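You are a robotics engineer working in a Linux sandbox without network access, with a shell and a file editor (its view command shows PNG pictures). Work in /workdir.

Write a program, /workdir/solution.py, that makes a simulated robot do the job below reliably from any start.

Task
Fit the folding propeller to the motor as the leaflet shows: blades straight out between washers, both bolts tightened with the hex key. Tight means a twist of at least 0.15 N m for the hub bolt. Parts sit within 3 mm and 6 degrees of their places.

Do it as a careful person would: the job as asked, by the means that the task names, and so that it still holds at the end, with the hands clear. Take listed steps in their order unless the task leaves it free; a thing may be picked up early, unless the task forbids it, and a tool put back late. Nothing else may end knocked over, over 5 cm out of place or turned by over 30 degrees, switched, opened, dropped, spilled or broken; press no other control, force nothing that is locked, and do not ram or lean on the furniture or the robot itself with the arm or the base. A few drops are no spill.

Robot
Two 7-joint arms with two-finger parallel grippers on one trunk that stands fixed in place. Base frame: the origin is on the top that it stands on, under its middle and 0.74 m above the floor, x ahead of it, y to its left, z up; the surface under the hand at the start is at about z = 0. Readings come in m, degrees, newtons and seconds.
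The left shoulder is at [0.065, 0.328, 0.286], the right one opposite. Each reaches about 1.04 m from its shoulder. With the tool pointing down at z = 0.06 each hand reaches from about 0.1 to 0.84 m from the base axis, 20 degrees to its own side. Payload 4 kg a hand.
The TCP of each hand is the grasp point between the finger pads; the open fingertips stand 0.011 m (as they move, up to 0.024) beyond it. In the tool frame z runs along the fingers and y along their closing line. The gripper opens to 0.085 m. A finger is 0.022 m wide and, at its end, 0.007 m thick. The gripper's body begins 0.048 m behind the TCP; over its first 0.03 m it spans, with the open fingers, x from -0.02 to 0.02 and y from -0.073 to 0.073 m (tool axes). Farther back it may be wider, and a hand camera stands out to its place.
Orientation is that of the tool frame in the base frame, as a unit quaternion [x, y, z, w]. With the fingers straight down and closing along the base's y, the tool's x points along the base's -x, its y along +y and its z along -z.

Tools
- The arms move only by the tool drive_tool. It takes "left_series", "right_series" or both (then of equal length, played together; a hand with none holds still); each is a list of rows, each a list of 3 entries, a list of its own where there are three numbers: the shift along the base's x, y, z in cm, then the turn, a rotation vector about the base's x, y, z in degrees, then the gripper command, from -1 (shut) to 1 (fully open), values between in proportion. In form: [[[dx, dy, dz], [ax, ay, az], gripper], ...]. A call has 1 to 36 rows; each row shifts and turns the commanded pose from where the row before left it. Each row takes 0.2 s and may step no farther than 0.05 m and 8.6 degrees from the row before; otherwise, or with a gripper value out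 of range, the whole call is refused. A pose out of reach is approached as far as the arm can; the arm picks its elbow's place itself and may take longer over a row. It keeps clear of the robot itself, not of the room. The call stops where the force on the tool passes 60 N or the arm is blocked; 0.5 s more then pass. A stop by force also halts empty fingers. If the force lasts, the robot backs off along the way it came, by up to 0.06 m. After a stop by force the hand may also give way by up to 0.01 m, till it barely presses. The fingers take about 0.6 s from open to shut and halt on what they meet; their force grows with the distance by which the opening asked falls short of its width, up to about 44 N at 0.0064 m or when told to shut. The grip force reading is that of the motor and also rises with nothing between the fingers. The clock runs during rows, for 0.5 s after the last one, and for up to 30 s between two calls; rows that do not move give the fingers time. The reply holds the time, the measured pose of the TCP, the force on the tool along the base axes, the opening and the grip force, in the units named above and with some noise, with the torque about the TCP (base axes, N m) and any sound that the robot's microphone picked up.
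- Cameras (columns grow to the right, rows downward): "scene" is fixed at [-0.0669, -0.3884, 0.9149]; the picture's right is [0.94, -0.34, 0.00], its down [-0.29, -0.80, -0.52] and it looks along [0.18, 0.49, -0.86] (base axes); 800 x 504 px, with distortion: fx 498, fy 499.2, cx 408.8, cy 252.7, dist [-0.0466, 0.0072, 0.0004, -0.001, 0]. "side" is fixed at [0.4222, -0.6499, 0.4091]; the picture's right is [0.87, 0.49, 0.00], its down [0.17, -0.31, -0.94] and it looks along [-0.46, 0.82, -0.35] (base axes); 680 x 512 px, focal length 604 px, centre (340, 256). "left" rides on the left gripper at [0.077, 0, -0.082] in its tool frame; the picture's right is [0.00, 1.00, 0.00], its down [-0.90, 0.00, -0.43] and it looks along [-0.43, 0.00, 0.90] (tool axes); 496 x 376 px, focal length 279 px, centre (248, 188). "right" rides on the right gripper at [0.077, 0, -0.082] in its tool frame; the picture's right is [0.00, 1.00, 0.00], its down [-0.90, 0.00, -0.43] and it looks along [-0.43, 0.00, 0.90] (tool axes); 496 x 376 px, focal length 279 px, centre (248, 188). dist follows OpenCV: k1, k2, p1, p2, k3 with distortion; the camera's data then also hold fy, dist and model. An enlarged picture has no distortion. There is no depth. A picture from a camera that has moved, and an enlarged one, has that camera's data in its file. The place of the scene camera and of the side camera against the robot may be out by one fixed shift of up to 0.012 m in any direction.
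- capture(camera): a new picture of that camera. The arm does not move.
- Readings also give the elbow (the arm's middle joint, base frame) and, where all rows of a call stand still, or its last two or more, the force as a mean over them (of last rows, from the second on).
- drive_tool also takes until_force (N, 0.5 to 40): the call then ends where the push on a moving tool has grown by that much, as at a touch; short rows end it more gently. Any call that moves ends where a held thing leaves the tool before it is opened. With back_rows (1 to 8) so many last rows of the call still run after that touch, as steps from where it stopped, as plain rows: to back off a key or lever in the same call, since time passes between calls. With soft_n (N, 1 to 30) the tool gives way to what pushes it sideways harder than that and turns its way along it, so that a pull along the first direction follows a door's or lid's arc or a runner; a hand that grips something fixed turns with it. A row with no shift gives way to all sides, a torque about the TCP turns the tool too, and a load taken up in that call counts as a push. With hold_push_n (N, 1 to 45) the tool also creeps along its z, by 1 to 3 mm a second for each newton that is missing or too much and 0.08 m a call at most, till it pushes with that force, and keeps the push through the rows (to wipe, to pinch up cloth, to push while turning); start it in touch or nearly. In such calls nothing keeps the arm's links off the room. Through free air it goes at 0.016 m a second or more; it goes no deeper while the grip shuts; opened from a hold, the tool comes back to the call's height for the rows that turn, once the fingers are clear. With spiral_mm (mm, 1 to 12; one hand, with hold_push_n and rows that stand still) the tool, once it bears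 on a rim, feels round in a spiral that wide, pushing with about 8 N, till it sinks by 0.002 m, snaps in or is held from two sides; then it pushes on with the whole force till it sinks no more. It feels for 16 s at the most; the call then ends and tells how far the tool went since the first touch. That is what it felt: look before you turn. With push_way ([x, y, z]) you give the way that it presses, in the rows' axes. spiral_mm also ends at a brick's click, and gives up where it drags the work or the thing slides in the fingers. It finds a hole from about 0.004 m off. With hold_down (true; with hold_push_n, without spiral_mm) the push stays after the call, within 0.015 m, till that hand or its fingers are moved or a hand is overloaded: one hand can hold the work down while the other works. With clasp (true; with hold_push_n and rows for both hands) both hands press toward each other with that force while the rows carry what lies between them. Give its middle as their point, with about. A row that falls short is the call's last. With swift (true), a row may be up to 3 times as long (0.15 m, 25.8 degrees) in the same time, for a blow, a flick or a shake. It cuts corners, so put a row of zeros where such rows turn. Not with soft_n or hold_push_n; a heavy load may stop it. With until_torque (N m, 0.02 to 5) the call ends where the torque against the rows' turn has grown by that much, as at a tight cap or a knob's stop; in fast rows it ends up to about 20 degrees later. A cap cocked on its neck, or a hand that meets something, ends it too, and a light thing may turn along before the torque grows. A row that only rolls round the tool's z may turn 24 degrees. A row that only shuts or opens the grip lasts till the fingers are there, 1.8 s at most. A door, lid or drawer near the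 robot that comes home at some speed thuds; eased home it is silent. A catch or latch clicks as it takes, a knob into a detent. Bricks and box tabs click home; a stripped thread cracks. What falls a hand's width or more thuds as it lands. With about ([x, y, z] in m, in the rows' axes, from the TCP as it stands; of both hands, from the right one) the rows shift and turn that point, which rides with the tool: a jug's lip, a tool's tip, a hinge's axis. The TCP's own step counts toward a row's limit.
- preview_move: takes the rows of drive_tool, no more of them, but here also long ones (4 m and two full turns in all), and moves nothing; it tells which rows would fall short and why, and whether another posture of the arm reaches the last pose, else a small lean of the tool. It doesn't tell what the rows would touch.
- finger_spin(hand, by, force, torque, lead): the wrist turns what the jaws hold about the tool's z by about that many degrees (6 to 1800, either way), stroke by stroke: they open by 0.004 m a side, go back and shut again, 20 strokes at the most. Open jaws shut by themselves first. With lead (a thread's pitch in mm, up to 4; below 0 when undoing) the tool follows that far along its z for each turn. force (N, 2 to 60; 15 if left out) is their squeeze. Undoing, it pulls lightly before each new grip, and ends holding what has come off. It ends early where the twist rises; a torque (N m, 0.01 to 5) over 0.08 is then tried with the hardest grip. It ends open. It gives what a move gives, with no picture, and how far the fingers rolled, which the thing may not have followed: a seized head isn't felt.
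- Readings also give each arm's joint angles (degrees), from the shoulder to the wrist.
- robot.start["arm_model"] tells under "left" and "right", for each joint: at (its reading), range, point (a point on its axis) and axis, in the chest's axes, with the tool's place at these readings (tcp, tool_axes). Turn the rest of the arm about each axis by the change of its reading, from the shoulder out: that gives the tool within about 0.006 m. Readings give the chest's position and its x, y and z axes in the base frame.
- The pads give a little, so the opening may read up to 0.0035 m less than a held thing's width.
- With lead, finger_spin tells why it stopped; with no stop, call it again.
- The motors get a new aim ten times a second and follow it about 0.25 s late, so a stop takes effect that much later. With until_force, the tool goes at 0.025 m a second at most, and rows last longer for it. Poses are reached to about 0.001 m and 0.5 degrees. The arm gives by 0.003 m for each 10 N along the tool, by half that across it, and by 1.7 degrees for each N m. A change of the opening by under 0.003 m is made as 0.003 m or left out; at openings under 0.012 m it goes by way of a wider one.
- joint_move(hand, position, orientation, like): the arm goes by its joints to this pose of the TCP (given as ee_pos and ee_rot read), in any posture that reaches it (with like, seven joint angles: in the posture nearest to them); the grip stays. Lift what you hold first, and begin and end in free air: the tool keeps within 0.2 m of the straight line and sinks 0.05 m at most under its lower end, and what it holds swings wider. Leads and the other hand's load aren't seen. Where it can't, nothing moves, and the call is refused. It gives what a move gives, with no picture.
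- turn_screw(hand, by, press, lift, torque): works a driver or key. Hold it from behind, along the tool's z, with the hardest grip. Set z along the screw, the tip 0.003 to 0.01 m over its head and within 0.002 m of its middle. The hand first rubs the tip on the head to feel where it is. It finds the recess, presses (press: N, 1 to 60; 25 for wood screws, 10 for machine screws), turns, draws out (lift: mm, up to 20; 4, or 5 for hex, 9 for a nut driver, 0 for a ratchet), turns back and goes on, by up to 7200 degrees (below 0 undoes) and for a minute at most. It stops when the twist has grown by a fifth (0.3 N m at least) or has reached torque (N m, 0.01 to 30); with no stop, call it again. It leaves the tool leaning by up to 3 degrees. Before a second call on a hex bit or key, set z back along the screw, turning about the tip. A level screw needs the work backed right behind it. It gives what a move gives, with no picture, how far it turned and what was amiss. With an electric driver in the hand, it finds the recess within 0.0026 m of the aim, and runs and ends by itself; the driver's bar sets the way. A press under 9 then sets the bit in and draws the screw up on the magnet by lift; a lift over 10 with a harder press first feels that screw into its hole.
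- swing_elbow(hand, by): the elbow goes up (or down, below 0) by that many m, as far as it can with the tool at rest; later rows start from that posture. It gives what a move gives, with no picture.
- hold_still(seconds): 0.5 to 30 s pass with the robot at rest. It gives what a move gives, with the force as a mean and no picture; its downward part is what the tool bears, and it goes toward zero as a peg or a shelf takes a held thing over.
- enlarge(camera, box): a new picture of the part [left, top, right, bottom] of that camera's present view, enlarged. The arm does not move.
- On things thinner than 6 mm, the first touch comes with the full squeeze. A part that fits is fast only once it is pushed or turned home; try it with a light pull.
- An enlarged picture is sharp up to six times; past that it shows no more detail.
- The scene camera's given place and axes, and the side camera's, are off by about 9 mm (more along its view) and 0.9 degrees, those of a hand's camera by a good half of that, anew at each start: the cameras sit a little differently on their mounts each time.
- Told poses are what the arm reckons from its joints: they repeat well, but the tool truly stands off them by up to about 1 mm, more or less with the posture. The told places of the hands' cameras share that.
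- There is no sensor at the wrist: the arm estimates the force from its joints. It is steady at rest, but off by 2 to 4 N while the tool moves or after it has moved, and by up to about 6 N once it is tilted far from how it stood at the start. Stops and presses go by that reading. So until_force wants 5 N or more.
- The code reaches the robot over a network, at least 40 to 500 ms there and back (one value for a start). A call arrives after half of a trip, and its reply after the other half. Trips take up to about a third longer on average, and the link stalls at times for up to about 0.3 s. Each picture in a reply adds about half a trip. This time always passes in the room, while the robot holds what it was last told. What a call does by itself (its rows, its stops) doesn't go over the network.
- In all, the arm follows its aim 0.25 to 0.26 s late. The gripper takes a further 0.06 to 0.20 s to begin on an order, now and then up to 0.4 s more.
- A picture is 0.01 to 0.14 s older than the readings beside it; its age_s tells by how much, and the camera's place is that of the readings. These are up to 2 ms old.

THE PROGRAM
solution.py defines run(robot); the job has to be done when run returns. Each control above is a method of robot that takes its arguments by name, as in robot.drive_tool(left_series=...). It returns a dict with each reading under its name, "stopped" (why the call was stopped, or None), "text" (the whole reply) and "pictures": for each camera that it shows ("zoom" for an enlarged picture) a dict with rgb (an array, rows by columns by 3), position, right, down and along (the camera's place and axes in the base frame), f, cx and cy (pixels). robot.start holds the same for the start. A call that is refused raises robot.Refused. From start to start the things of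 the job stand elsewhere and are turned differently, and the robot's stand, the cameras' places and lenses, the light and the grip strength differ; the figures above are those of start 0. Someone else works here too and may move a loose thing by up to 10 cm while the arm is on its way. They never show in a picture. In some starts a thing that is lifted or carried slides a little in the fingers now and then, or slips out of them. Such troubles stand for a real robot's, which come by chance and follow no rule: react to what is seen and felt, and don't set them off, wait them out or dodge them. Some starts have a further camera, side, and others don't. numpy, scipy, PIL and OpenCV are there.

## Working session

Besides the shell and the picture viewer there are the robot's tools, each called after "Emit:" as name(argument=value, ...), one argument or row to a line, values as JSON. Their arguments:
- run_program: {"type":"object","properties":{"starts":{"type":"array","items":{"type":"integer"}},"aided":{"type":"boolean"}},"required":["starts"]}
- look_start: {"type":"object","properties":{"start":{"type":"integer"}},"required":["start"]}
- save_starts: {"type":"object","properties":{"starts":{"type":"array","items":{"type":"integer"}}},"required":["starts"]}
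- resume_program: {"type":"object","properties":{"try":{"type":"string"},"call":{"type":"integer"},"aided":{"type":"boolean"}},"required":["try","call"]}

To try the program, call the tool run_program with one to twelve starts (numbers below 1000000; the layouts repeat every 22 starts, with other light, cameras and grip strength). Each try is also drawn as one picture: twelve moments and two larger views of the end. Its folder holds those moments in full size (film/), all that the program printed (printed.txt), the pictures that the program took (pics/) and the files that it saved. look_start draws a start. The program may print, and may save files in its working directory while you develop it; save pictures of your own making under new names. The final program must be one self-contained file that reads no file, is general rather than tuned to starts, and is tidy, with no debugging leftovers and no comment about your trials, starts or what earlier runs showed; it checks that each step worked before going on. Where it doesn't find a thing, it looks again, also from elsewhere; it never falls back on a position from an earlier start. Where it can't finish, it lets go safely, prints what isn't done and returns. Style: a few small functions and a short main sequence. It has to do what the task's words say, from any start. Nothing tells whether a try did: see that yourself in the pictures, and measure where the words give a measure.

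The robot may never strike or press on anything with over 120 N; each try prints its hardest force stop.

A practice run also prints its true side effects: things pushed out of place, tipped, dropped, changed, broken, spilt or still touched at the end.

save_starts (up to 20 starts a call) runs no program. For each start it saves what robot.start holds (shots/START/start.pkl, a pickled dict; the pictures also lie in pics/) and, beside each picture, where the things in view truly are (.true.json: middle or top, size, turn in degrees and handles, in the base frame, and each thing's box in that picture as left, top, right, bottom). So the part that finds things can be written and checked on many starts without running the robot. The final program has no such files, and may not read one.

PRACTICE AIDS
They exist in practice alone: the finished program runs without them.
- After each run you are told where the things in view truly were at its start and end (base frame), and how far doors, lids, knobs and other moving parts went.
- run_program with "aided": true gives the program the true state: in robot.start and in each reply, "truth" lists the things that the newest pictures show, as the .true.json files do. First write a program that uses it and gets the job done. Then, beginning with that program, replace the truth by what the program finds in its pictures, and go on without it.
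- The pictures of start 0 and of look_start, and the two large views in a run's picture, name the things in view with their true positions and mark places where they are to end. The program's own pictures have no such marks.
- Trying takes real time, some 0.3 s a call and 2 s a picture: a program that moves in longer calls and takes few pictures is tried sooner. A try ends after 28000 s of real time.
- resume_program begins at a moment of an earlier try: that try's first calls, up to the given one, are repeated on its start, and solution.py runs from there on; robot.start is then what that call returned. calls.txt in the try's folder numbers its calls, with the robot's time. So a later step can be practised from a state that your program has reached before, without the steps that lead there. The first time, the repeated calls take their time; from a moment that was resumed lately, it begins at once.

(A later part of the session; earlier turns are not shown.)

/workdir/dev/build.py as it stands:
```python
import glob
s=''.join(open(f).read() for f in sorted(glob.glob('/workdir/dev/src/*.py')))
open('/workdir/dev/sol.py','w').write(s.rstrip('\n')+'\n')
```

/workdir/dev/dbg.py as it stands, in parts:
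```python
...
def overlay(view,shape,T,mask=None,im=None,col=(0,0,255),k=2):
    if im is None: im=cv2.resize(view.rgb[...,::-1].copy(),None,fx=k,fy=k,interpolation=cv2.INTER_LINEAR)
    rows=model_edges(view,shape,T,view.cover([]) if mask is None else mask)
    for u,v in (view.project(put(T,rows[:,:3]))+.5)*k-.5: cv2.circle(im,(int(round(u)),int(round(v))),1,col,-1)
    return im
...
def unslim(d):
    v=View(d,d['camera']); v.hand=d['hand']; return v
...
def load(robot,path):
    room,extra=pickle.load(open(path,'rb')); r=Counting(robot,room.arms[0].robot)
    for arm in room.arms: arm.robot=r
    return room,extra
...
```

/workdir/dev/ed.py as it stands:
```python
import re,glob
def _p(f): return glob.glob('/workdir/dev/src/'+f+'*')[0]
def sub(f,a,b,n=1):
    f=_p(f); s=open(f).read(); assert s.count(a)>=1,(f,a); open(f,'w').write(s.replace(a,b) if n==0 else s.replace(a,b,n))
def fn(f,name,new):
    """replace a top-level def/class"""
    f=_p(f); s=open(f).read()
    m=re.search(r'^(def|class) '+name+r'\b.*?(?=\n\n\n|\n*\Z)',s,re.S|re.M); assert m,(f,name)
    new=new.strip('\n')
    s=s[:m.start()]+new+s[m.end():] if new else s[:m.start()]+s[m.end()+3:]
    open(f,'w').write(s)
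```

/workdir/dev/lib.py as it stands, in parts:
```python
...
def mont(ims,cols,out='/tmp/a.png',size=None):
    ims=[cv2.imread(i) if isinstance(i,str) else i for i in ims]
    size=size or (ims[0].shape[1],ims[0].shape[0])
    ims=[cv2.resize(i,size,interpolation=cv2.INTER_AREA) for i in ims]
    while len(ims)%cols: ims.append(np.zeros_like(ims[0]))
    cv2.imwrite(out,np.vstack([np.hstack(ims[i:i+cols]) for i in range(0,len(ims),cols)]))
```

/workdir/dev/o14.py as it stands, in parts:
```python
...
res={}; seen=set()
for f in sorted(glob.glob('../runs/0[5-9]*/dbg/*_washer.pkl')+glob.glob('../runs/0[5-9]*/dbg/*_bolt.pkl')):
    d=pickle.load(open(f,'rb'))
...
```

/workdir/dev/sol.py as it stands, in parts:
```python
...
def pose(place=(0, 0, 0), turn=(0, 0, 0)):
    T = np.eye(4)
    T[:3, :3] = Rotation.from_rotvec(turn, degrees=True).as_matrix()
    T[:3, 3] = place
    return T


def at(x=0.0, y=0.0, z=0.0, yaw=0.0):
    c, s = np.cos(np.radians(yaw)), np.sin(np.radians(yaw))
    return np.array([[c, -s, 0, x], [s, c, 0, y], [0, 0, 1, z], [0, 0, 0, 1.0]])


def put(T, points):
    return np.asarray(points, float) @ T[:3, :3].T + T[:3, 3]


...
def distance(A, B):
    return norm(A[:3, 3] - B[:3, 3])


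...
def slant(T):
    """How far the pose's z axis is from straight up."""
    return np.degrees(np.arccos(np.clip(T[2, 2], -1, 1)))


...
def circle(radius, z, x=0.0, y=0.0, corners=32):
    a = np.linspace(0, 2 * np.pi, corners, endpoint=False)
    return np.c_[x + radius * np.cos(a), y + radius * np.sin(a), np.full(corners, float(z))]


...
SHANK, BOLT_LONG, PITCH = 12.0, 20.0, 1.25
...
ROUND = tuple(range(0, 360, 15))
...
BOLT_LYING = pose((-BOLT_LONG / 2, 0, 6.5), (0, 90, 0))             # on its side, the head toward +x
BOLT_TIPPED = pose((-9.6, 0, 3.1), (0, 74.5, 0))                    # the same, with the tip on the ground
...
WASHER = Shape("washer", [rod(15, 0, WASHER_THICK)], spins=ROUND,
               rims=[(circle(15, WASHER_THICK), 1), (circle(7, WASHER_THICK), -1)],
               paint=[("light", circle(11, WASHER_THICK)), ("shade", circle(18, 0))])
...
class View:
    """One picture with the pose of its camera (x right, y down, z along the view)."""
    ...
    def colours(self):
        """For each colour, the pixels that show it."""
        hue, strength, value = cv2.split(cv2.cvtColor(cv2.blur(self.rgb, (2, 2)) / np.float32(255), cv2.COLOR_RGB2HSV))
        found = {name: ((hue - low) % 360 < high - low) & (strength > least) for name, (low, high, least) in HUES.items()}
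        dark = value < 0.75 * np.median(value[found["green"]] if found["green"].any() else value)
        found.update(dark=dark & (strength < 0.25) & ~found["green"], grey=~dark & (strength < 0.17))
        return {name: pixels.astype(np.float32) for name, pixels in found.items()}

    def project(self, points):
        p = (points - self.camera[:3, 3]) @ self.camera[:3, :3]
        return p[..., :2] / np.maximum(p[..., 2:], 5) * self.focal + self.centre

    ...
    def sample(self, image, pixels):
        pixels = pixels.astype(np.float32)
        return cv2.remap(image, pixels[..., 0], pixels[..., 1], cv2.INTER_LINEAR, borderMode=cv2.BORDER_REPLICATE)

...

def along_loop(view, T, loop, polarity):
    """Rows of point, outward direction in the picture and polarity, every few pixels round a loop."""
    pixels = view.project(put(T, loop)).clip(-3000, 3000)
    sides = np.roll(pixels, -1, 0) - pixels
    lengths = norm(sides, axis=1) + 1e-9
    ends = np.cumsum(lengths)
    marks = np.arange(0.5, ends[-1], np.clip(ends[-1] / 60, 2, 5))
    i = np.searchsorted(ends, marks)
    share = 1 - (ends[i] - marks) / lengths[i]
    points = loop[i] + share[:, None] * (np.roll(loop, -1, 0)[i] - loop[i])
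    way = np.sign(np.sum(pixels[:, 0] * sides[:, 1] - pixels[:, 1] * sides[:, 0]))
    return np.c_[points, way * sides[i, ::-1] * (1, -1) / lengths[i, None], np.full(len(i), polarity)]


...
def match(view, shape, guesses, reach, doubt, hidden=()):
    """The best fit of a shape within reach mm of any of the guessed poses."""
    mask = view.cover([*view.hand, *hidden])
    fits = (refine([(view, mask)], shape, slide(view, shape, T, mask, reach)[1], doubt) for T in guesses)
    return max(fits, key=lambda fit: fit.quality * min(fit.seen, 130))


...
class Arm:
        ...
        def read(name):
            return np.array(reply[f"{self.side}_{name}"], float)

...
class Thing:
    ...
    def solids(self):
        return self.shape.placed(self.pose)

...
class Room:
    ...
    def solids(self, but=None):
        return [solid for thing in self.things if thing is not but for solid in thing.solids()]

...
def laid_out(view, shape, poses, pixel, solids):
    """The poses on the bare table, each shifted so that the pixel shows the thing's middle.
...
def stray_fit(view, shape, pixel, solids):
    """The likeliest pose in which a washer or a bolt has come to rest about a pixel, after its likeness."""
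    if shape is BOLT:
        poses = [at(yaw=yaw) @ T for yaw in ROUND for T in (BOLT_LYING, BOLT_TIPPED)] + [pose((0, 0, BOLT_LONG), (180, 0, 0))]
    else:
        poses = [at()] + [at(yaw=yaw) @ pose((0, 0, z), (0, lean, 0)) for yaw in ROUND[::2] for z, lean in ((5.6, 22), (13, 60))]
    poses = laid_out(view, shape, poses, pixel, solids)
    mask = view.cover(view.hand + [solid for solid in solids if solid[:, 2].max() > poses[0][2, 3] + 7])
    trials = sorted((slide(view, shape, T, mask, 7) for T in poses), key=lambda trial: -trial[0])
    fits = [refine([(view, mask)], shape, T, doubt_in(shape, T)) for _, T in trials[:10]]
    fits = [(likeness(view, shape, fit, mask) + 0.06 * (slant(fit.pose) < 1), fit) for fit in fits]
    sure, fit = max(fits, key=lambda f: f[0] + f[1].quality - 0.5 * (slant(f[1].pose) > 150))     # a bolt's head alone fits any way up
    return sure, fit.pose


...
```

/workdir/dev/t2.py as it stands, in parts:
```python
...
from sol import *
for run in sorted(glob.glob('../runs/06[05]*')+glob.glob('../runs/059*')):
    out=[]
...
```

```bash
cd /workdir/dev; python3 o12.py > /tmp/o12_before.txt; cat > e_tmp.py <<'EOF'
from ed import *
sub('g_','''        poses = [at(yaw=yaw) @ T for yaw in ROUND for T in (BOLT_LYING, BOLT_TIPPED)] + [pose((0, 0, BOLT_LONG), (180, 0, 0))]
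    else:
        poses = [at()] + [at(yaw=yaw) @ pose((0, 0, z), (0, lean, 0)) for yaw in ROUND[::2] for z, lean in ((5.6, 22), (13, 60))]
    poses = laid_out(view, shape, poses, pixel, solids)
''','''        poses = [at(yaw=yaw) @ T for yaw in ROUND for T in (BOLT_LYING, BOLT_TIPPED)] + [pose((0, 0, BOLT_LONG), (180, 0, 0))]
        poses = laid_out(view, shape, poses, pixel, solids)
    else:
        leaning = [at(yaw=yaw) @ pose((0, 0, z), (0, lean, 0)) for yaw in ROUND[::2] for z, lean in ((5.6, 22), (13, 60))]
        on_edge = [at(yaw=yaw) @ pose((0, 0, 14.2), (0, 88, 0)) for yaw in ROUND]
        no_posts = [solid for solid in solids if np.ptp(solid[:, 0]) > 14]
        poses = laid_out(view, shape, [at(), *leaning, *on_edge], pixel, solids) + laid_out(view, shape, [at()], pixel, no_posts)
''')
EOF
python3 e_tmp.py; python3 build.py; python3 o12.py > /tmp/o12_after.txt; grep -v "^  " /tmp/o12_before.txt /tmp/o12_after.txt; diff <(grep "^  " /tmp/o12_before.txt) <(grep "^  " /tmp/o12_after.txt) | cut -c1-110 | head -70
```

```text
/tmp/o12_before.txt:141 46.27788281440735
/tmp/o12_before.txt:far 45 wrong slant 27 err>2.2 27 sure [0.51 0.53 0.81] false [0.97 0.75 0.66 0.65 0.65 0.64 0.64 0.63]
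/tmp/o12_before.txt:close 55 wrong slant 23 err>2.2 28 sure [0.26 0.4  0.77] false [0.88 0.47 0.46 0.45 0.41 0.35 0.35 0.34]
/tmp/o12_after.txt:141 62.592464208602905
/tmp/o12_after.txt:far 45 wrong slant 19 err>2.2 27 sure [0.51 0.57 0.81] false [0.97 0.75 0.66 0.65 0.65 0.64 0.64 0.63]
/tmp/o12_after.txt:close 55 wrong slant 16 err>2.2 22 sure [0.26 0.44 0.77] false [0.88 0.47 0.46 0.45 0.44 0.41 0.4  0.35]
25d24
<   065_start16/dbg/018 f1190 true 0 got 20 err 7.9 sure 0.61
27,28d25
<   065_start16/dbg/021 f1204 true 0 got 13 err 19.0 sure 0.70
<   065_start16/dbg/022 f1190 true 0 got 23 err 20.0 sure 0.86
32,37c29,34
<   065_start17/dbg/039 f1190 true 90 got 23 err 8.9 sure 0.34
<   065_start17/dbg/041 f1161 true 0 got 60 err 27.5 sure 0.41
<   065_start17/dbg/045 f1190 true 90 got 60 err 15.8 sure 0.39
<   065_start17/dbg/047 f1190 true 90 got 90 err 4.3 sure 0.40
<   065_start17/dbg/051 f1190 true 90 got 60 err 12.0 sure 0.41
<   065_start17/dbg/053 f1637 true 90 got 57 err 15.2 sure 0.40
---
>   065_start17/dbg/039 f1190 true 90 got 90 err 9.3 sure 0.35
>   065_start17/dbg/041 f1161 true 0 got 59 err 41.0 sure 0.37
>   065_start17/dbg/045 f1190 true 90 got 90 err 2.0 sure 0.49
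>   065_start17/dbg/047 f1190 true 90 got 90 err 2.1 sure 0.52
>   065_start17/dbg/051 f1190 true 90 got 90 err 2.1 sure 0.48
>   065_start17/dbg/053 f1637 true 90 got 91 err 4.9 sure 0.48
```

```bash
cd /workdir/dev; cat /tmp/o12_after.txt | cut -c1-110 | grep -v "056_start7\|059_start12" | head -40; cat > t3.py <<'EOF'
import pickle,glob,sys,sol,dbg,lib
from sol import *
fs=[]
for a in sys.argv[1:]:
    run,n=a.split(':'); f=glob.glob('../runs/%s/dbg/%03d_*.pkl'%(run,int(n)))[0]; d=pickle.load(open(f,'rb')); v=dbg.unslim(d['view'])
    sure,T=stray_fit(v,WASHER,d['pixel'],d['solids'])
    im=dbg.overlay(v,WASHER,T); cv2.circle(im,tuple((2*d['pixel']).astype(int)),5,(255,0,0),-1); cv2.putText(im,'%s %.2f sl%.0f z%.0f'%(n,sure,slant(T),T[2,3]),(5,28),0,1,(0,255,255),2); cv2.imwrite('/tmp/t%s.jpg'%n,im); fs.append('/tmp/t%s.jpg'%n)
lib.mont(fs,3 if len(fs)>4 else 2,size=(500,380))
EOF
python3 t3.py 065_start17:33 065_start17:41 065_start17:45 065_start17:47 065_start17:51 065_start17:53
```

```text
141 62.592464208602905
far 45 wrong slant 19 err>2.2 27 sure [0.51 0.57 0.81] false [0.97 0.75 0.66 0.65 0.65 0.64 0.64 0.63]
close 55 wrong slant 16 err>2.2 22 sure [0.26 0.44 0.77] false [0.88 0.47 0.46 0.45 0.44 0.41 0.4  0.35]
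  056_start2/dbg/009 f1355 true 22 got 25 err 1.7 sure 0.88
  056_start2/dbg/036 f1292 true 22 got 21 err 1.4 sure 1.06
  056_start2/dbg/037 f1292 true 22 got 25 err 1.1 sure 0.96
  059_start10/dbg/028 f1378 true 0 got 11 err 3.0 sure 1.05
  060_start13/dbg/023 f1355 true 22 got 22 err 1.1 sure 1.00
  065_start16/dbg/015 f1114 true 0 got 20 err 23.8 sure 0.72
  065_start16/dbg/016 f1190 true 0 got 26 err 23.8 sure 0.49
  065_start16/dbg/017 f1232 true 0 got 26 err 3.9 sure 0.77
  065_start16/dbg/020 f1114 true 0 got 20 err 23.9 sure 0.71
  065_start17/dbg/033 f1103 true 90 got 59 err 5.3 sure 0.26
  065_start17/dbg/035 f1091 true 90 got 61 err 5.3 sure 0.30
  065_start17/dbg/037 f1103 true 90 got 59 err 5.3 sure 0.26
  065_start17/dbg/039 f1190 true 90 got 90 err 9.3 sure 0.35
  065_start17/dbg/041 f1161 true 0 got 59 err 41.0 sure 0.37
  065_start17/dbg/045 f1190 true 90 got 90 err 2.0 sure 0.49
  065_start17/dbg/047 f1190 true 90 got 90 err 2.1 sure 0.52
  065_start17/dbg/051 f1190 true 90 got 90 err 2.1 sure 0.48
  065_start17/dbg/053 f1637 true 90 got 91 err 4.9 sure 0.48
  065_start17/dbg/069 f1637 true 0 got 23 err 29.3 sure 0.57
  065_start17/dbg/083 f1637 true 0 got 59 err 28.9 sure 0.49
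  065_start17/dbg/085 f1637 true 0 got 62 err 28.5 sure 0.42
```

View /tmp/a.png

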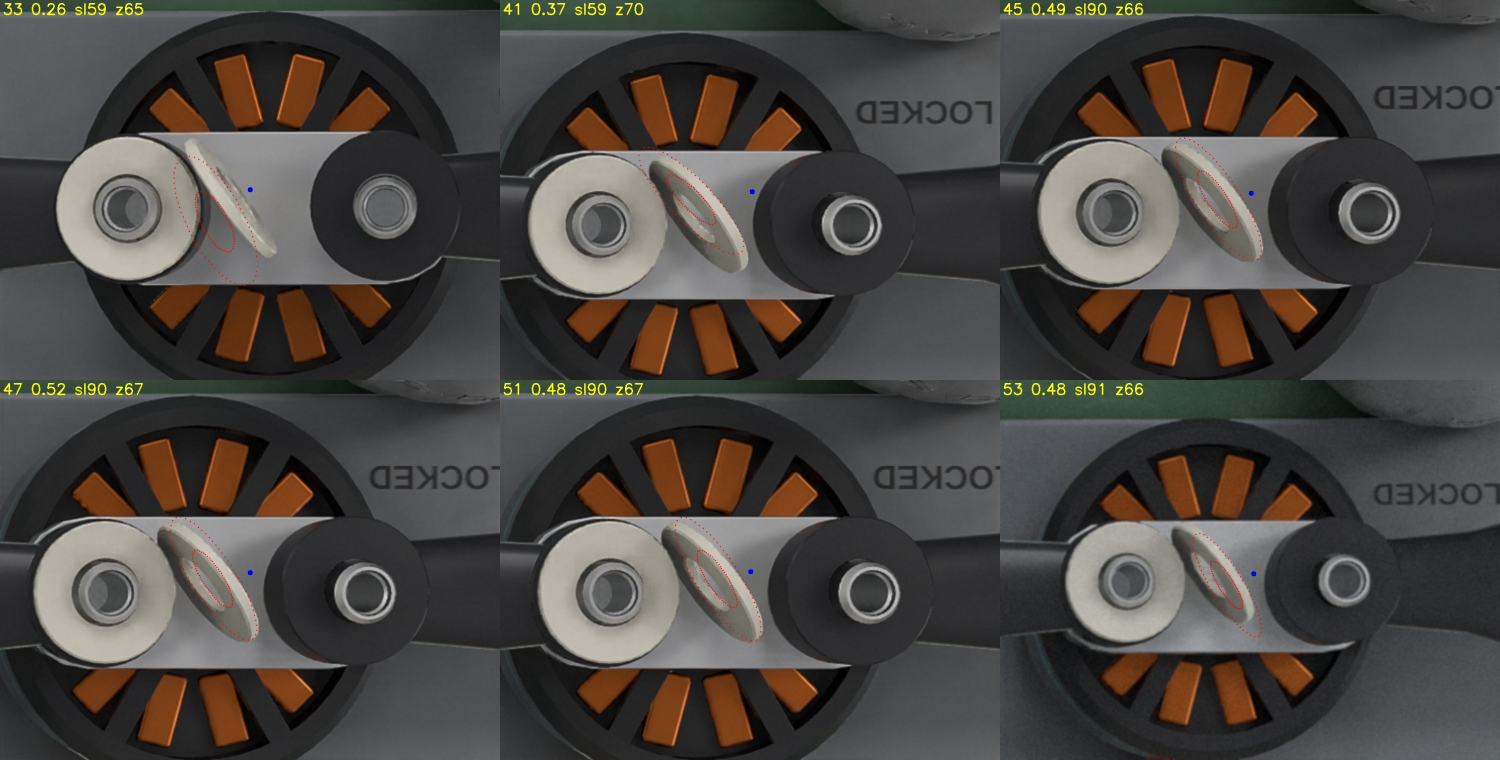

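```bash
cd /workdir/dev; cat > o15.py <<'EOF'
import pickle,glob,re,sys,sol,dbg,os
from sol import *
def warmth(rgb): rgb=rgb.astype(float); return (rgb[...,0]-rgb[...,2])/(rgb[...,0]+rgb[...,2]+10)
runs={}
for f in sorted(glob.glob('../runs/0[5-9]*/dbg/*_washer.pkl')):
    d=pickle.load(open(f,'rb'))
    if 'guesses' not in d or d['fit'][1]<.7 or not d['hidden']: continue
    v=dbg.unslim(d['view']); T=d['fit'][0]
    w=np.median(warmth(v.sample(v.rgb,v.project(put(T,circle(11,2.5)))[None])))
    g=v.colours['grey']>0
    ref=np.median(warmth(v.rgb[g])); ref2=np.percentile(warmth(v.rgb[g]),25)
    runs.setdefault(f.split('/')[2],[]).append((w,ref,ref2))
for k,r in runs.items():
    r=np.array(r); print(k,len(r),'washer %.3f..%.3f'%(r[:,0].min(),r[:,0].max()),'grey %.3f..%.3f'%(r[:,1].min(),r[:,1].max()),'diff25 %.3f..%.3f'%((r[:,0]-r[:,2]).min(),(r[:,0]-r[:,2]).max()))
EOF
python3 o15.py | tail -22
```

```text
059_start1 8 washer -0.006..-0.003 grey -0.067..-0.057 diff25 0.064..0.072
059_start10 9 washer -0.507..0.073 grey 0.000..0.023 diff25 -0.518..0.070
059_start11 8 washer 0.040..0.045 grey -0.014..-0.006 diff25 0.060..0.067
059_start12 10 washer 0.082..0.089 grey 0.029..0.081 diff25 0.051..0.070
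059_start7 9 washer 0.000..0.006 grey -0.058..0.003 diff25 0.005..0.076
059_start8 9 washer 0.017..0.025 grey -0.044..-0.035 diff25 0.062..0.075
060_start13 1 washer 0.079..0.079 grey 0.027..0.027 diff25 0.060..0.060
060_start14 8 washer 0.091..0.105 grey 0.036..0.045 diff25 0.060..0.068
060_start15 4 washer 0.064..0.077 grey 0.012..0.027 diff25 0.058..0.069
060_start16 8 washer 0.050..0.055 grey -0.005..0.000 diff25 0.059..0.070
060_start17 4 washer 0.027..0.033 grey -0.030..-0.023 diff25 0.064..0.073
060_start18 8 washer 0.032..0.034 grey -0.026..-0.019 diff25 0.062..0.069
061_start18 2 washer 0.030..0.030 grey -0.019..-0.018 diff25 0.063..0.066
062_start18 4 washer 0.032..0.051 grey -0.019..0.003 diff25 0.062..0.067
063_start18 10 washer 0.028..0.033 grey -0.023..-0.017 diff25 0.060..0.069
064_start18 8 washer 0.026..0.032 grey -0.023..-0.017 diff25 0.061..0.069
065_start13 3 washer 0.076..0.094 grey 0.021..0.027 diff25 0.057..0.079
065_start15 8 washer 0.066..0.078 grey 0.012..0.028 diff25 0.057..0.066
065_start16 7 washer 0.051..0.054 grey -0.005..0.000 diff25 0.058..0.063
065_start17 7 washer 0.025..0.045 grey -0.029..-0.008 diff25 0.060..0.072
065_start19 8 washer 0.020..0.025 grey -0.037..-0.031 diff25 0.061..0.074
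065_start4 8 washer 0.039..0.042 grey -0.017..-0.010 diff25 0.060..0.067
```

```bash
cd /workdir/dev; cat > t4.py <<'EOF'
import pickle,glob,sys,sol,dbg,lib
from sol import *
fs=[]
for a in sys.argv[1:]:
    run,n=a.split(':'); f=glob.glob('../runs/%s/dbg/%03d_*.pkl'%(run,int(n)))[0]; d=pickle.load(open(f,'rb')); v=dbg.unslim(d['view'])
    r,g,b=cv2.split(cv2.GaussianBlur(v.rgb.astype(np.float32),(0,0),1.2))
    w=(r-b)/(r+b+10); grey=v.colours['grey']>0; w-=np.percentile(w[grey],25)
    lime=(g-r)/(g+r+10); lime-=np.median(lime[grey])
    dark=v.colours['dark']>0
    m=(abs(w-.07)<.035)&(abs(lime)<.03)&~dark
    im=v.rgb[...,::-1].copy(); im[m]=(255,0,255); im=np.hstack([v.rgb[...,::-1],im])
    cv2.imwrite('/tmp/t%s.jpg'%n,im); fs.append('/tmp/t%s.jpg'%n)
lib.mont(fs,2,size=(900,340))
EOF
python3 t4.py 065_start17:33 065_start17:45 065_start17:32 065_start16:14 065_start13:18 065_start13:22 059_start10:28 059_start1:10
```

```text
(no output)
```

View /tmp/a.png

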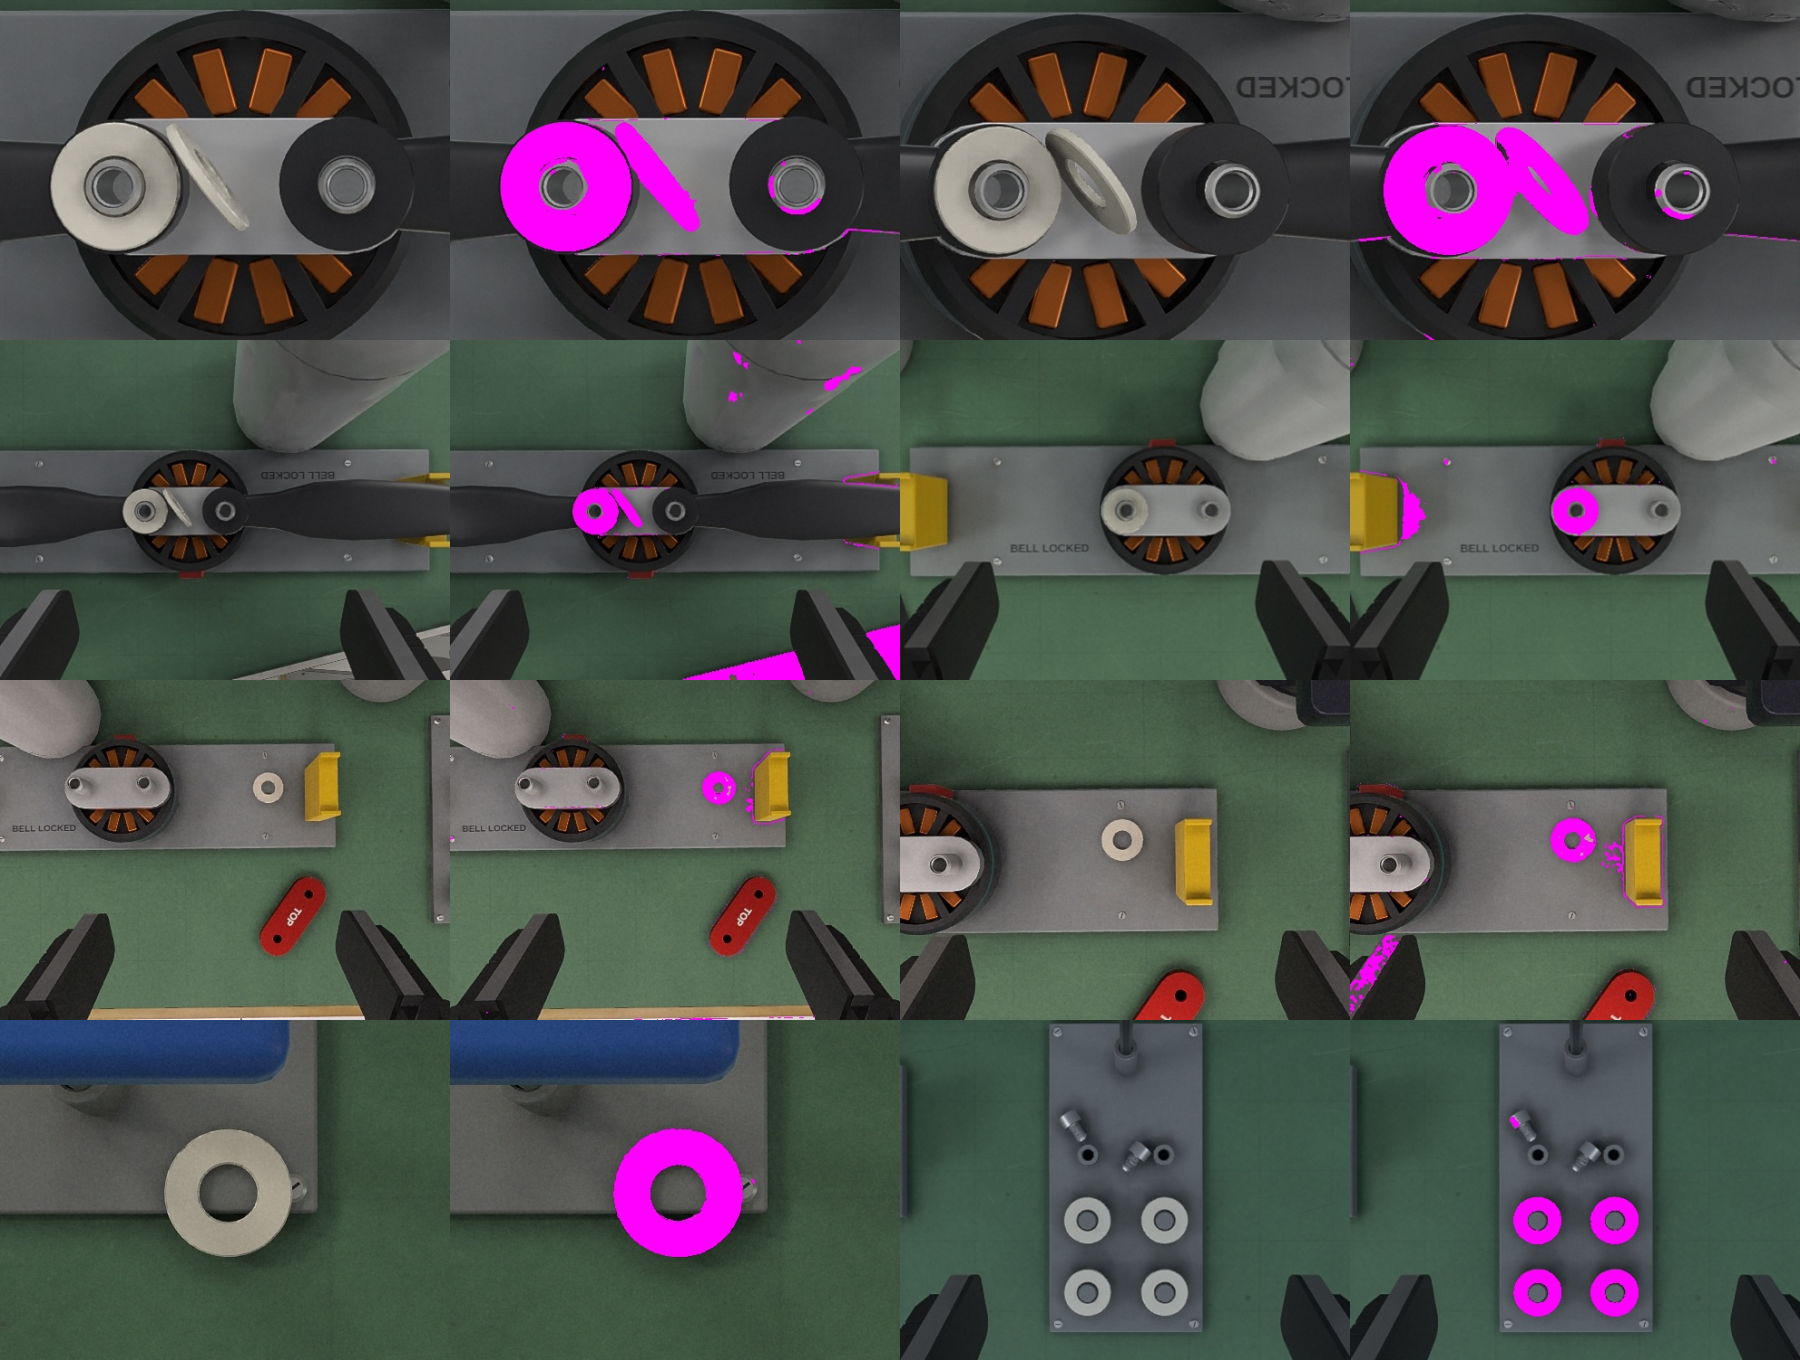

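```bash
cd /workdir/dev; cat > o16.py <<'EOF'
import pickle,glob,re,sys,sol,dbg,os
from sol import *
def tints(rgb):
    r,g,b=cv2.split(cv2.GaussianBlur(rgb.astype(np.float32),(0,0),1.2)); return (r-b)/(r+b+10),(g-r)/(g+r+10)
for run in sorted(glob.glob('../runs/059*')+glob.glob('../runs/06[05]*')):
    out=[]
    for side in ('left','right'):
        vals=[]
        for f in sorted(glob.glob(run+'/pics/*_%s.png'%side))[1:9]:
            rgb=cv2.imread(f)[...,::-1].copy(); v=View(dict(rgb=rgb,f=1,cx=1,cy=1),np.eye(4)); w,l=tints(rgb); g=v.colours['grey']>0
            vals.append((np.percentile(w[g],25),np.median(l[g])))
        vals=np.array(vals); out.append('%s n%d w %.3f (%.3f..%.3f) first %.3f l %.3f (%.3f..%.3f)'%(side[0],len(vals),np.median(vals[:,0]),vals[:,0].min(),vals[:,0].max(),vals[0,0],np.median(vals[:,1]),vals[:,1].min(),vals[:,1].max()))
    W=[]
    for f in sorted(glob.glob(run+'/dbg/*_washer.pkl')):
        d=pickle.load(open(f,'rb'))
        if 'guesses' not in d or d['fit'][1]<.7: continue
        v=dbg.unslim(d['view']); p=v.project(put(d['fit'][0],circle(11,2.5)))[None]
        W.append([np.median(v.sample(t,p)) for t in tints(v.rgb)])
    W=np.array(W); print(run[8:],*out,'W',np.percentile(W,(5,95),axis=0).T.round(3).tolist())
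EOF
python3 o16.py 2>&1 | sed 's/0\.\([0-9]\{3\}\)[0-9]*/.\1/g' | cut -c1-210
```

```text
059_start1 l n6 w -.065 (-.069..-.054) first -.055 l .027 (.016...036) r n8 w -.060 (-.070..-.056) first -.057 l .027 (.025...037) W [[-.009, -.004], [0.01, .013]]
059_start10 l n4 w -.012 (-.015..-.002) first -.015 l .014 (.005...020) r n8 w .012 (.008...012) first .008 l .001 (-.014...002) W [[-.495, .076], [-.022, .264]]
059_start11 l n3 w -.011 (-.014..-.003) first -.014 l -.004 (-.005...006) r n4 w -.013 (-.018..-.005) first -.015 l .004 (.001...017) W [[.041, .046], [-.007, -.005]]
059_start12 l n8 w .023 (.022...024) first .024 l -.015 (-.017..-.005) r n8 w -.010 (-.012..-.009) first -.010 l -.001 (-.003...011) W [[.049, .087], [-.027, -.012]]
059_start7 l n4 w -.061 (-.064..-.058) first -.058 l .025 (.021...028) r n8 w -.062 (-.065..-.059) first -.059 l .028 (.026...043) W [[-.003, .004], [.011, .018]]
059_start8 l n8 w -.042 (-.048..-.039) first -.041 l .019 (.017...031) r n8 w -.004 (-.006..-.000) first -.002 l -.002 (-.004...009) W [[.016, 0.06], [-.013, .008]]
060_start13 l n4 w .018 (.017...018) first .017 l -.025 (-.026..-.016) r n3 w -.010 (-.014..-.008) first -.010 l .005 (.003...006) W [[0.05, .078], [-.037, -.007]]
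060_start14 l n3 w .022 (.021...031) first .022 l -.021 (-.025..-.020) r n3 w .038 (.034...040) first .034 l -.029 (-.033..-.022) W [[.092, .105], [-.045, -.035]]
060_start15 l n5 w .001 (-.007...009) first -.002 l -.001 (-.006...006) r n3 w .018 (.010...019) first .010 l -.011 (-.014..-.010) W [[.066, .077], [-.023, -.015]]
060_start16 l n5 w -.009 (-.010..-.005) first -.005 l .002 (-.000...010) r n8 w -.011 (-.025..-.007) first -.012 l .008 (.007...016) W [[0.05, .053], [-.009, -.007]]
060_start17 l n5 w -.031 (-.040..-.025) first -.040 l .006 (.005...008) r n3 w -.015 (-.031..-.013) first -.031 l -.001 (-.002...000) W [[.026, 0.04], [-.012, -.003]]
060_start18 l n3 w -.023 (-.025..-.023) first -.023 l .001 (-.000...001) r n3 w -.007 (-.012..-.005) first -.005 l -.006 (-.008..-.006) W [[.029, .034], [-0.01, -.008]]
065_start13 l n8 w .017 (.016...018) first .017 l -.019 (-.026..-.015) r n8 w -.011 (-.014..-.008) first -.010 l .005 (.003...006) W [[.049, .079], [-.038, -.006]]
065_start15 l n3 w -.002 (-.007...009) first -.002 l -.002 (-.006...000) r n3 w .018 (.010...019) first .010 l -.011 (-.014..-.010) W [[.065, .078], [-.024, -.014]]
065_start16 l n8 w -.007 (-.010..-.003) first -.005 l .004 (-.000...013) r n8 w -.009 (-.025..-.002) first -.012 l .010 (.006...019) W [[0.05, .054], [-.009, -.007]]
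065_start17 l n8 w -.031 (-.040..-.000) first -.040 l .005 (-.005...008) r n8 w -.013 (-.031...009) first -.031 l -.002 (-.013...007) W [[.027, .045], [-.014, -.003]]
065_start19 l n3 w -.038 (-.039..-.038) first -.038 l .006 (.004...009) r n3 w -.014 (-.017..-.011) first -.011 l -.004 (-.008..-.004) W [[.021, .024], [-.005, -.003]]
065_start4 l n3 w -.058 (-.063..-.051) first -.063 l .024 (.022...034) r n3 w -.015 (-.020..-.010) first -.020 l .004 (.002...006) W [[0.04, .044], [-.006, -.005]]
```

```bash
cd /workdir/dev; cat > e_tmp.py <<'EOF'
from ed import *
sub('c_','''def along_loop(''','''def tints(rgb):
    """For each pixel, how much redder than blue it is, and how much greener than red."""
    red, green, blue = cv2.split(cv2.GaussianBlur(np.float32(rgb), (0, 0), 1.2) + 5)
    return np.dstack([(red - blue) / (red + blue), (green - red) / (green + red)])


def cream_first(rgb, grey):
    """Dims all in a picture that lacks the cream tint by which a washer differs from bright metal. grey: the camera's own tints."""
    cream = (abs(tints(rgb) - grey - (0.072, -0.01)) < 0.04).all(2) & (rgb.max(2) > 70)
    return np.uint8(rgb * (0.4 + 0.6 * cv2.medianBlur(np.float32(cream), 5)[..., None]))


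def along_loop(''')
EOF
python3 e_tmp.py; python3 build.py; cat > o17.py <<'EOF'
import pickle,glob,re,sys,sol,dbg,os,json
from sol import *
G={}
def greys(run):
    if run not in G:
        G[run]=[]
        for side in ('left','right'):
            fs=sorted(glob.glob(run+'/pics/*_%s.png'%side))[1:]
            if not fs: continue
            rgb=cv2.imread(fs[0])[...,::-1].copy(); v=View(dict(rgb=rgb,f=1,cx=1,cy=1),np.eye(4))
            G[run].append(np.percentile(tints(rgb)[v.colours['grey']>0],(25,50),axis=0).diagonal())
    return G[run]
def creamed(f,d):
    v=dbg.unslim(d['view']); gs=greys(f.split('/dbg')[0]); own=np.percentile(tints(v.rgb)[v.colours['grey']>0],25,axis=0)[0]
    g=min(gs,key=lambda g:abs(g[0]-own)); e=dict(d['view']); e['rgb']=cream_first(v.rgb,g); return dbg.unslim(e)
if __name__=='__main__':
    rows=[]
    for f in sorted(glob.glob('../runs/05[69]*/dbg/*_washer.pkl')+glob.glob('../runs/06[05]*/dbg/*_washer.pkl')):
        d=pickle.load(open(f,'rb'))
        if 'guesses' not in d or not d['hidden']: continue
        fit=match(creamed(f,d),WASHER,d['guesses'],d['reach'],d['doubt'],d['hidden'])
        rows.append((f[8:-11],d['guesses'][0][2,3],d['fit'][1],fit.quality,distance(fit.pose,d['fit'][0])))
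    print(len(rows),'median q',np.median([r[2:] for r in rows],axis=0))
    for r in rows:
        if min(r[2:4])<.72 or r[4]>.6: print('%s z%.0f q %.2f -> %.2f moved %.1f'%r)
EOF
python3 o17.py
```

```text
174 median q [0.99 1.   0.17]
056_start2/dbg/019 z52 q 0.81 -> 0.64 moved 0.3
056_start2/dbg/023 z52 q 0.97 -> 0.68 moved 0.3
056_start7/dbg/038 z64 q 0.31 -> 0.23 moved 0.6
059_start10/dbg/013 z52 q 0.79 -> 0.66 moved 0.3
059_start10/dbg/041 z52 q 0.66 -> 0.83 moved 0.6
059_start12/dbg/1170 z5 q 0.83 -> 0.64 moved 0.2
060_start14/dbg/013 z52 q 1.00 -> 0.68 moved 0.3
060_start14/dbg/017 z52 q 0.92 -> 0.72 moved 0.3
060_start15/dbg/013 z52 q 0.89 -> 1.00 moved 0.6
060_start16/dbg/017 z52 q 0.71 -> 0.99 moved 0.4
060_start17/dbg/017 z52 q 0.99 -> 0.60 moved 0.2
060_start18/dbg/017 z52 q 0.71 -> 1.00 moved 0.2
065_start16/dbg/013 z52 q 0.46 -> 0.99 moved 1.1
065_start17/dbg/013 z52 q 0.99 -> 0.62 moved 0.2
065_start17/dbg/031 z64 q 0.25 -> 0.23 moved 0.0
```

```bash
cd /workdir/dev; cat > t5.py <<'EOF'
from o17 import *
import lib
fs=[]
for a in sys.argv[1:]:
    run,n=a.split(':'); f=glob.glob('../runs/%s/dbg/%03d_*.pkl'%(run,int(n)))[0]; d=pickle.load(open(f,'rb')); v=creamed(f,d)
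    if 'guesses' in d: fit=match(v,WASHER,d['guesses'],d['reach'],d['doubt'],d['hidden']); sure,T=fit.quality,fit.pose
    else: sure,T=stray_fit(v,WASHER,d['pixel'],d['solids'])
    im=dbg.overlay(v,WASHER,T); cv2.putText(im,'%s %.2f sl%.0f z%.0f'%(a,sure,slant(T),T[2,3]),(5,28),0,1,(0,255,255),2); cv2.imwrite('/tmp/t%d.jpg'%len(fs),im); fs.append('/tmp/t%d.jpg'%len(fs))
lib.mont(fs,3 if len(fs)>4 else 2,size=(560,425))
EOF
python3 t5.py 060_start17:17 060_start14:13 059_start12:1170 065_start17:41 065_start17:47 065_start17:33
```

```text
(no output)
```

View /tmp/a.png

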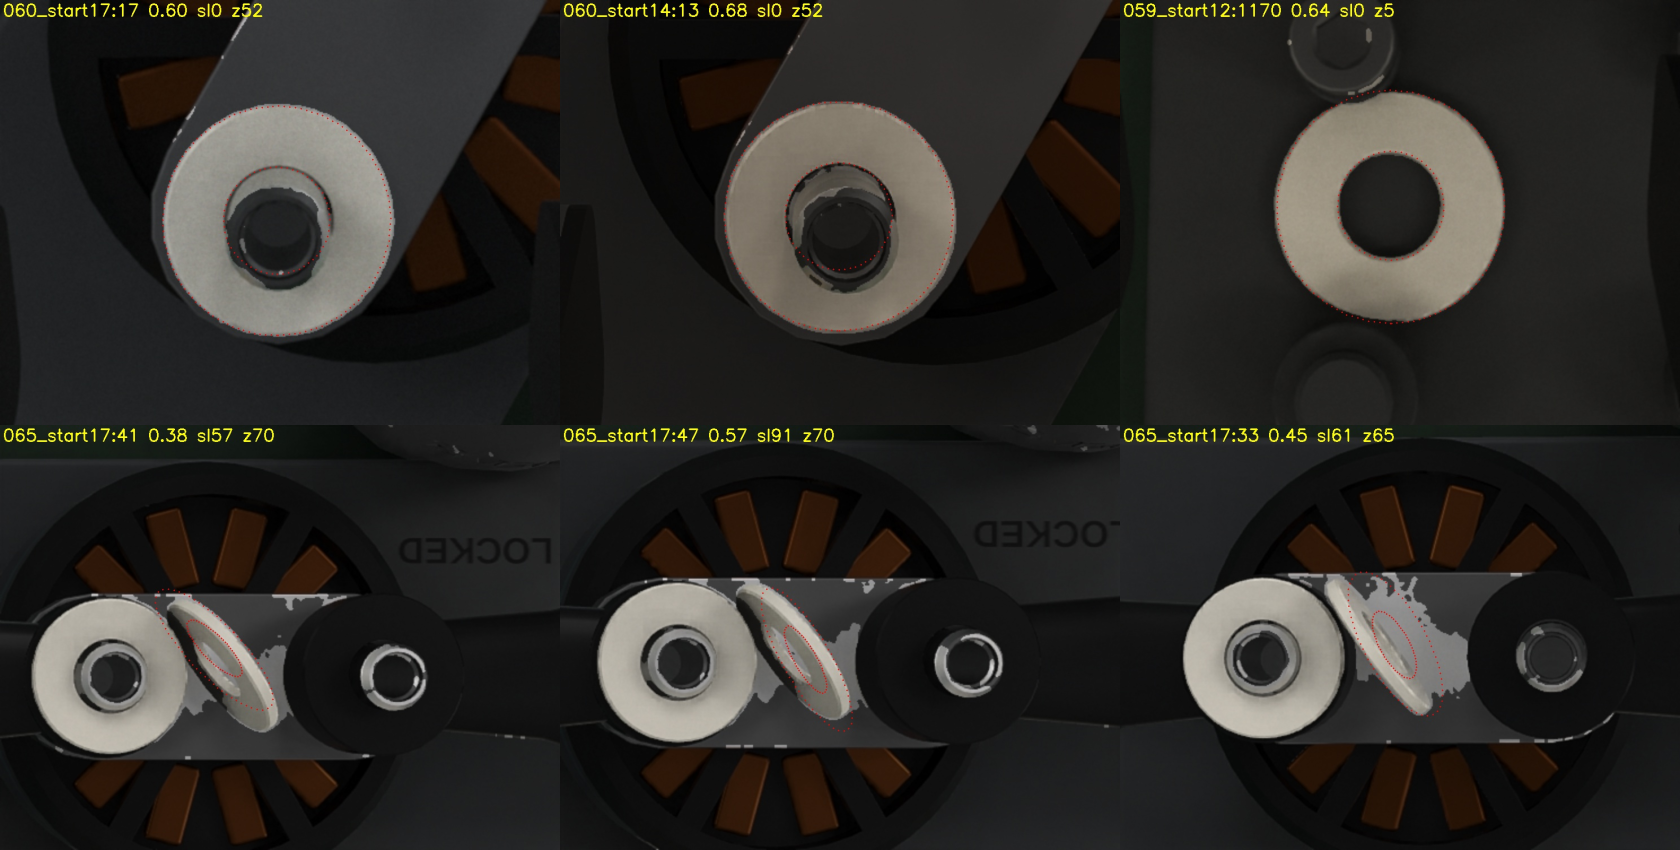

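```bash
cd /workdir/dev; cat > e_tmp.py <<'EOF'
from ed import *
fn('c_','tints','''def tints(rgb):
    """For each pixel, how much redder than blue it is, and how much greener than red."""
    red, green, blue = cv2.split(cv2.medianBlur(np.float32(rgb), 5) + 5)
    return np.dstack([(red - blue) / (red + blue), (green - red) / (green + red)])
''')
fn('c_','cream_first','''def cream_first(rgb, grey):
    """Dims all in a picture that lacks the cream tint by which a washer differs from bright metal. grey: the camera's own tints."""
    cream = np.clip(1.2 - np.square((tints(rgb) - grey - (0.075, -0.01)) / 0.05).sum(2), 0, 1) * (rgb.max(2) > 70)
    return np.uint8(rgb * (0.4 + 0.6 * cream[..., None]))
''')
EOF
python3 e_tmp.py; python3 build.py; python3 - <<'EOF'
s=open('/workdir/dev/o17.py').read()
s=s.replace('''            rgb=cv2.imread(fs[0])[...,::-1].copy(); v=View(dict(rgb=rgb,f=1,cx=1,cy=1),np.eye(4))
            G[run].append(np.percentile(tints(rgb)[v.colours['grey']>0],(25,50),axis=0).diagonal())''','''            vs=[View(dict(rgb=cv2.imread(f)[...,::-1].copy(),f=1,cx=1,cy=1),np.eye(4)) for f in fs[:3]]
            G[run].append(np.median(np.vstack([tints(v.rgb)[v.colours['grey']>0] for v in vs]),0))''')
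s=s.replace("if __name__=='__main__':","if 'out' in sys.argv: WASHER.outlined=[(WASHER.solids[0],1)]; WASHER.rims=WASHER.rims[1:]; sys.argv.remove('out')\nif __name__=='__main__':")
open('/workdir/dev/o17.py','w').write(s)
EOF
python3 o17.py; python3 o17.py out; python3 t5.py out 065_start17:45 065_start17:51 065_start17:39 065_start17:41 065_start17:47 065_start17:33
```

```text
174 median q [0.99 1.   0.06]
056_start7/dbg/038 z64 q 0.31 -> 0.25 moved 0.7
059_start10/dbg/041 z52 q 0.66 -> 0.89 moved 0.5
060_start16/dbg/017 z52 q 0.71 -> 0.99 moved 0.3
060_start18/dbg/017 z52 q 0.71 -> 0.98 moved 0.0
065_start16/dbg/013 z52 q 0.46 -> 1.00 moved 0.9
065_start17/dbg/031 z64 q 0.25 -> 0.23 moved 0.0
174 median q [0.99 1.   0.14]
056_start7/dbg/038 z64 q 0.31 -> 0.24 moved 0.3
059_start10/dbg/041 z52 q 0.66 -> 0.84 moved 0.4
060_start16/dbg/017 z52 q 0.71 -> 0.99 moved 0.3
060_start18/dbg/017 z52 q 0.71 -> 0.98 moved 0.0
065_start16/dbg/013 z52 q 0.46 -> 1.00 moved 0.8
065_start17/dbg/031 z64 q 0.25 -> 0.22 moved 0.0
```

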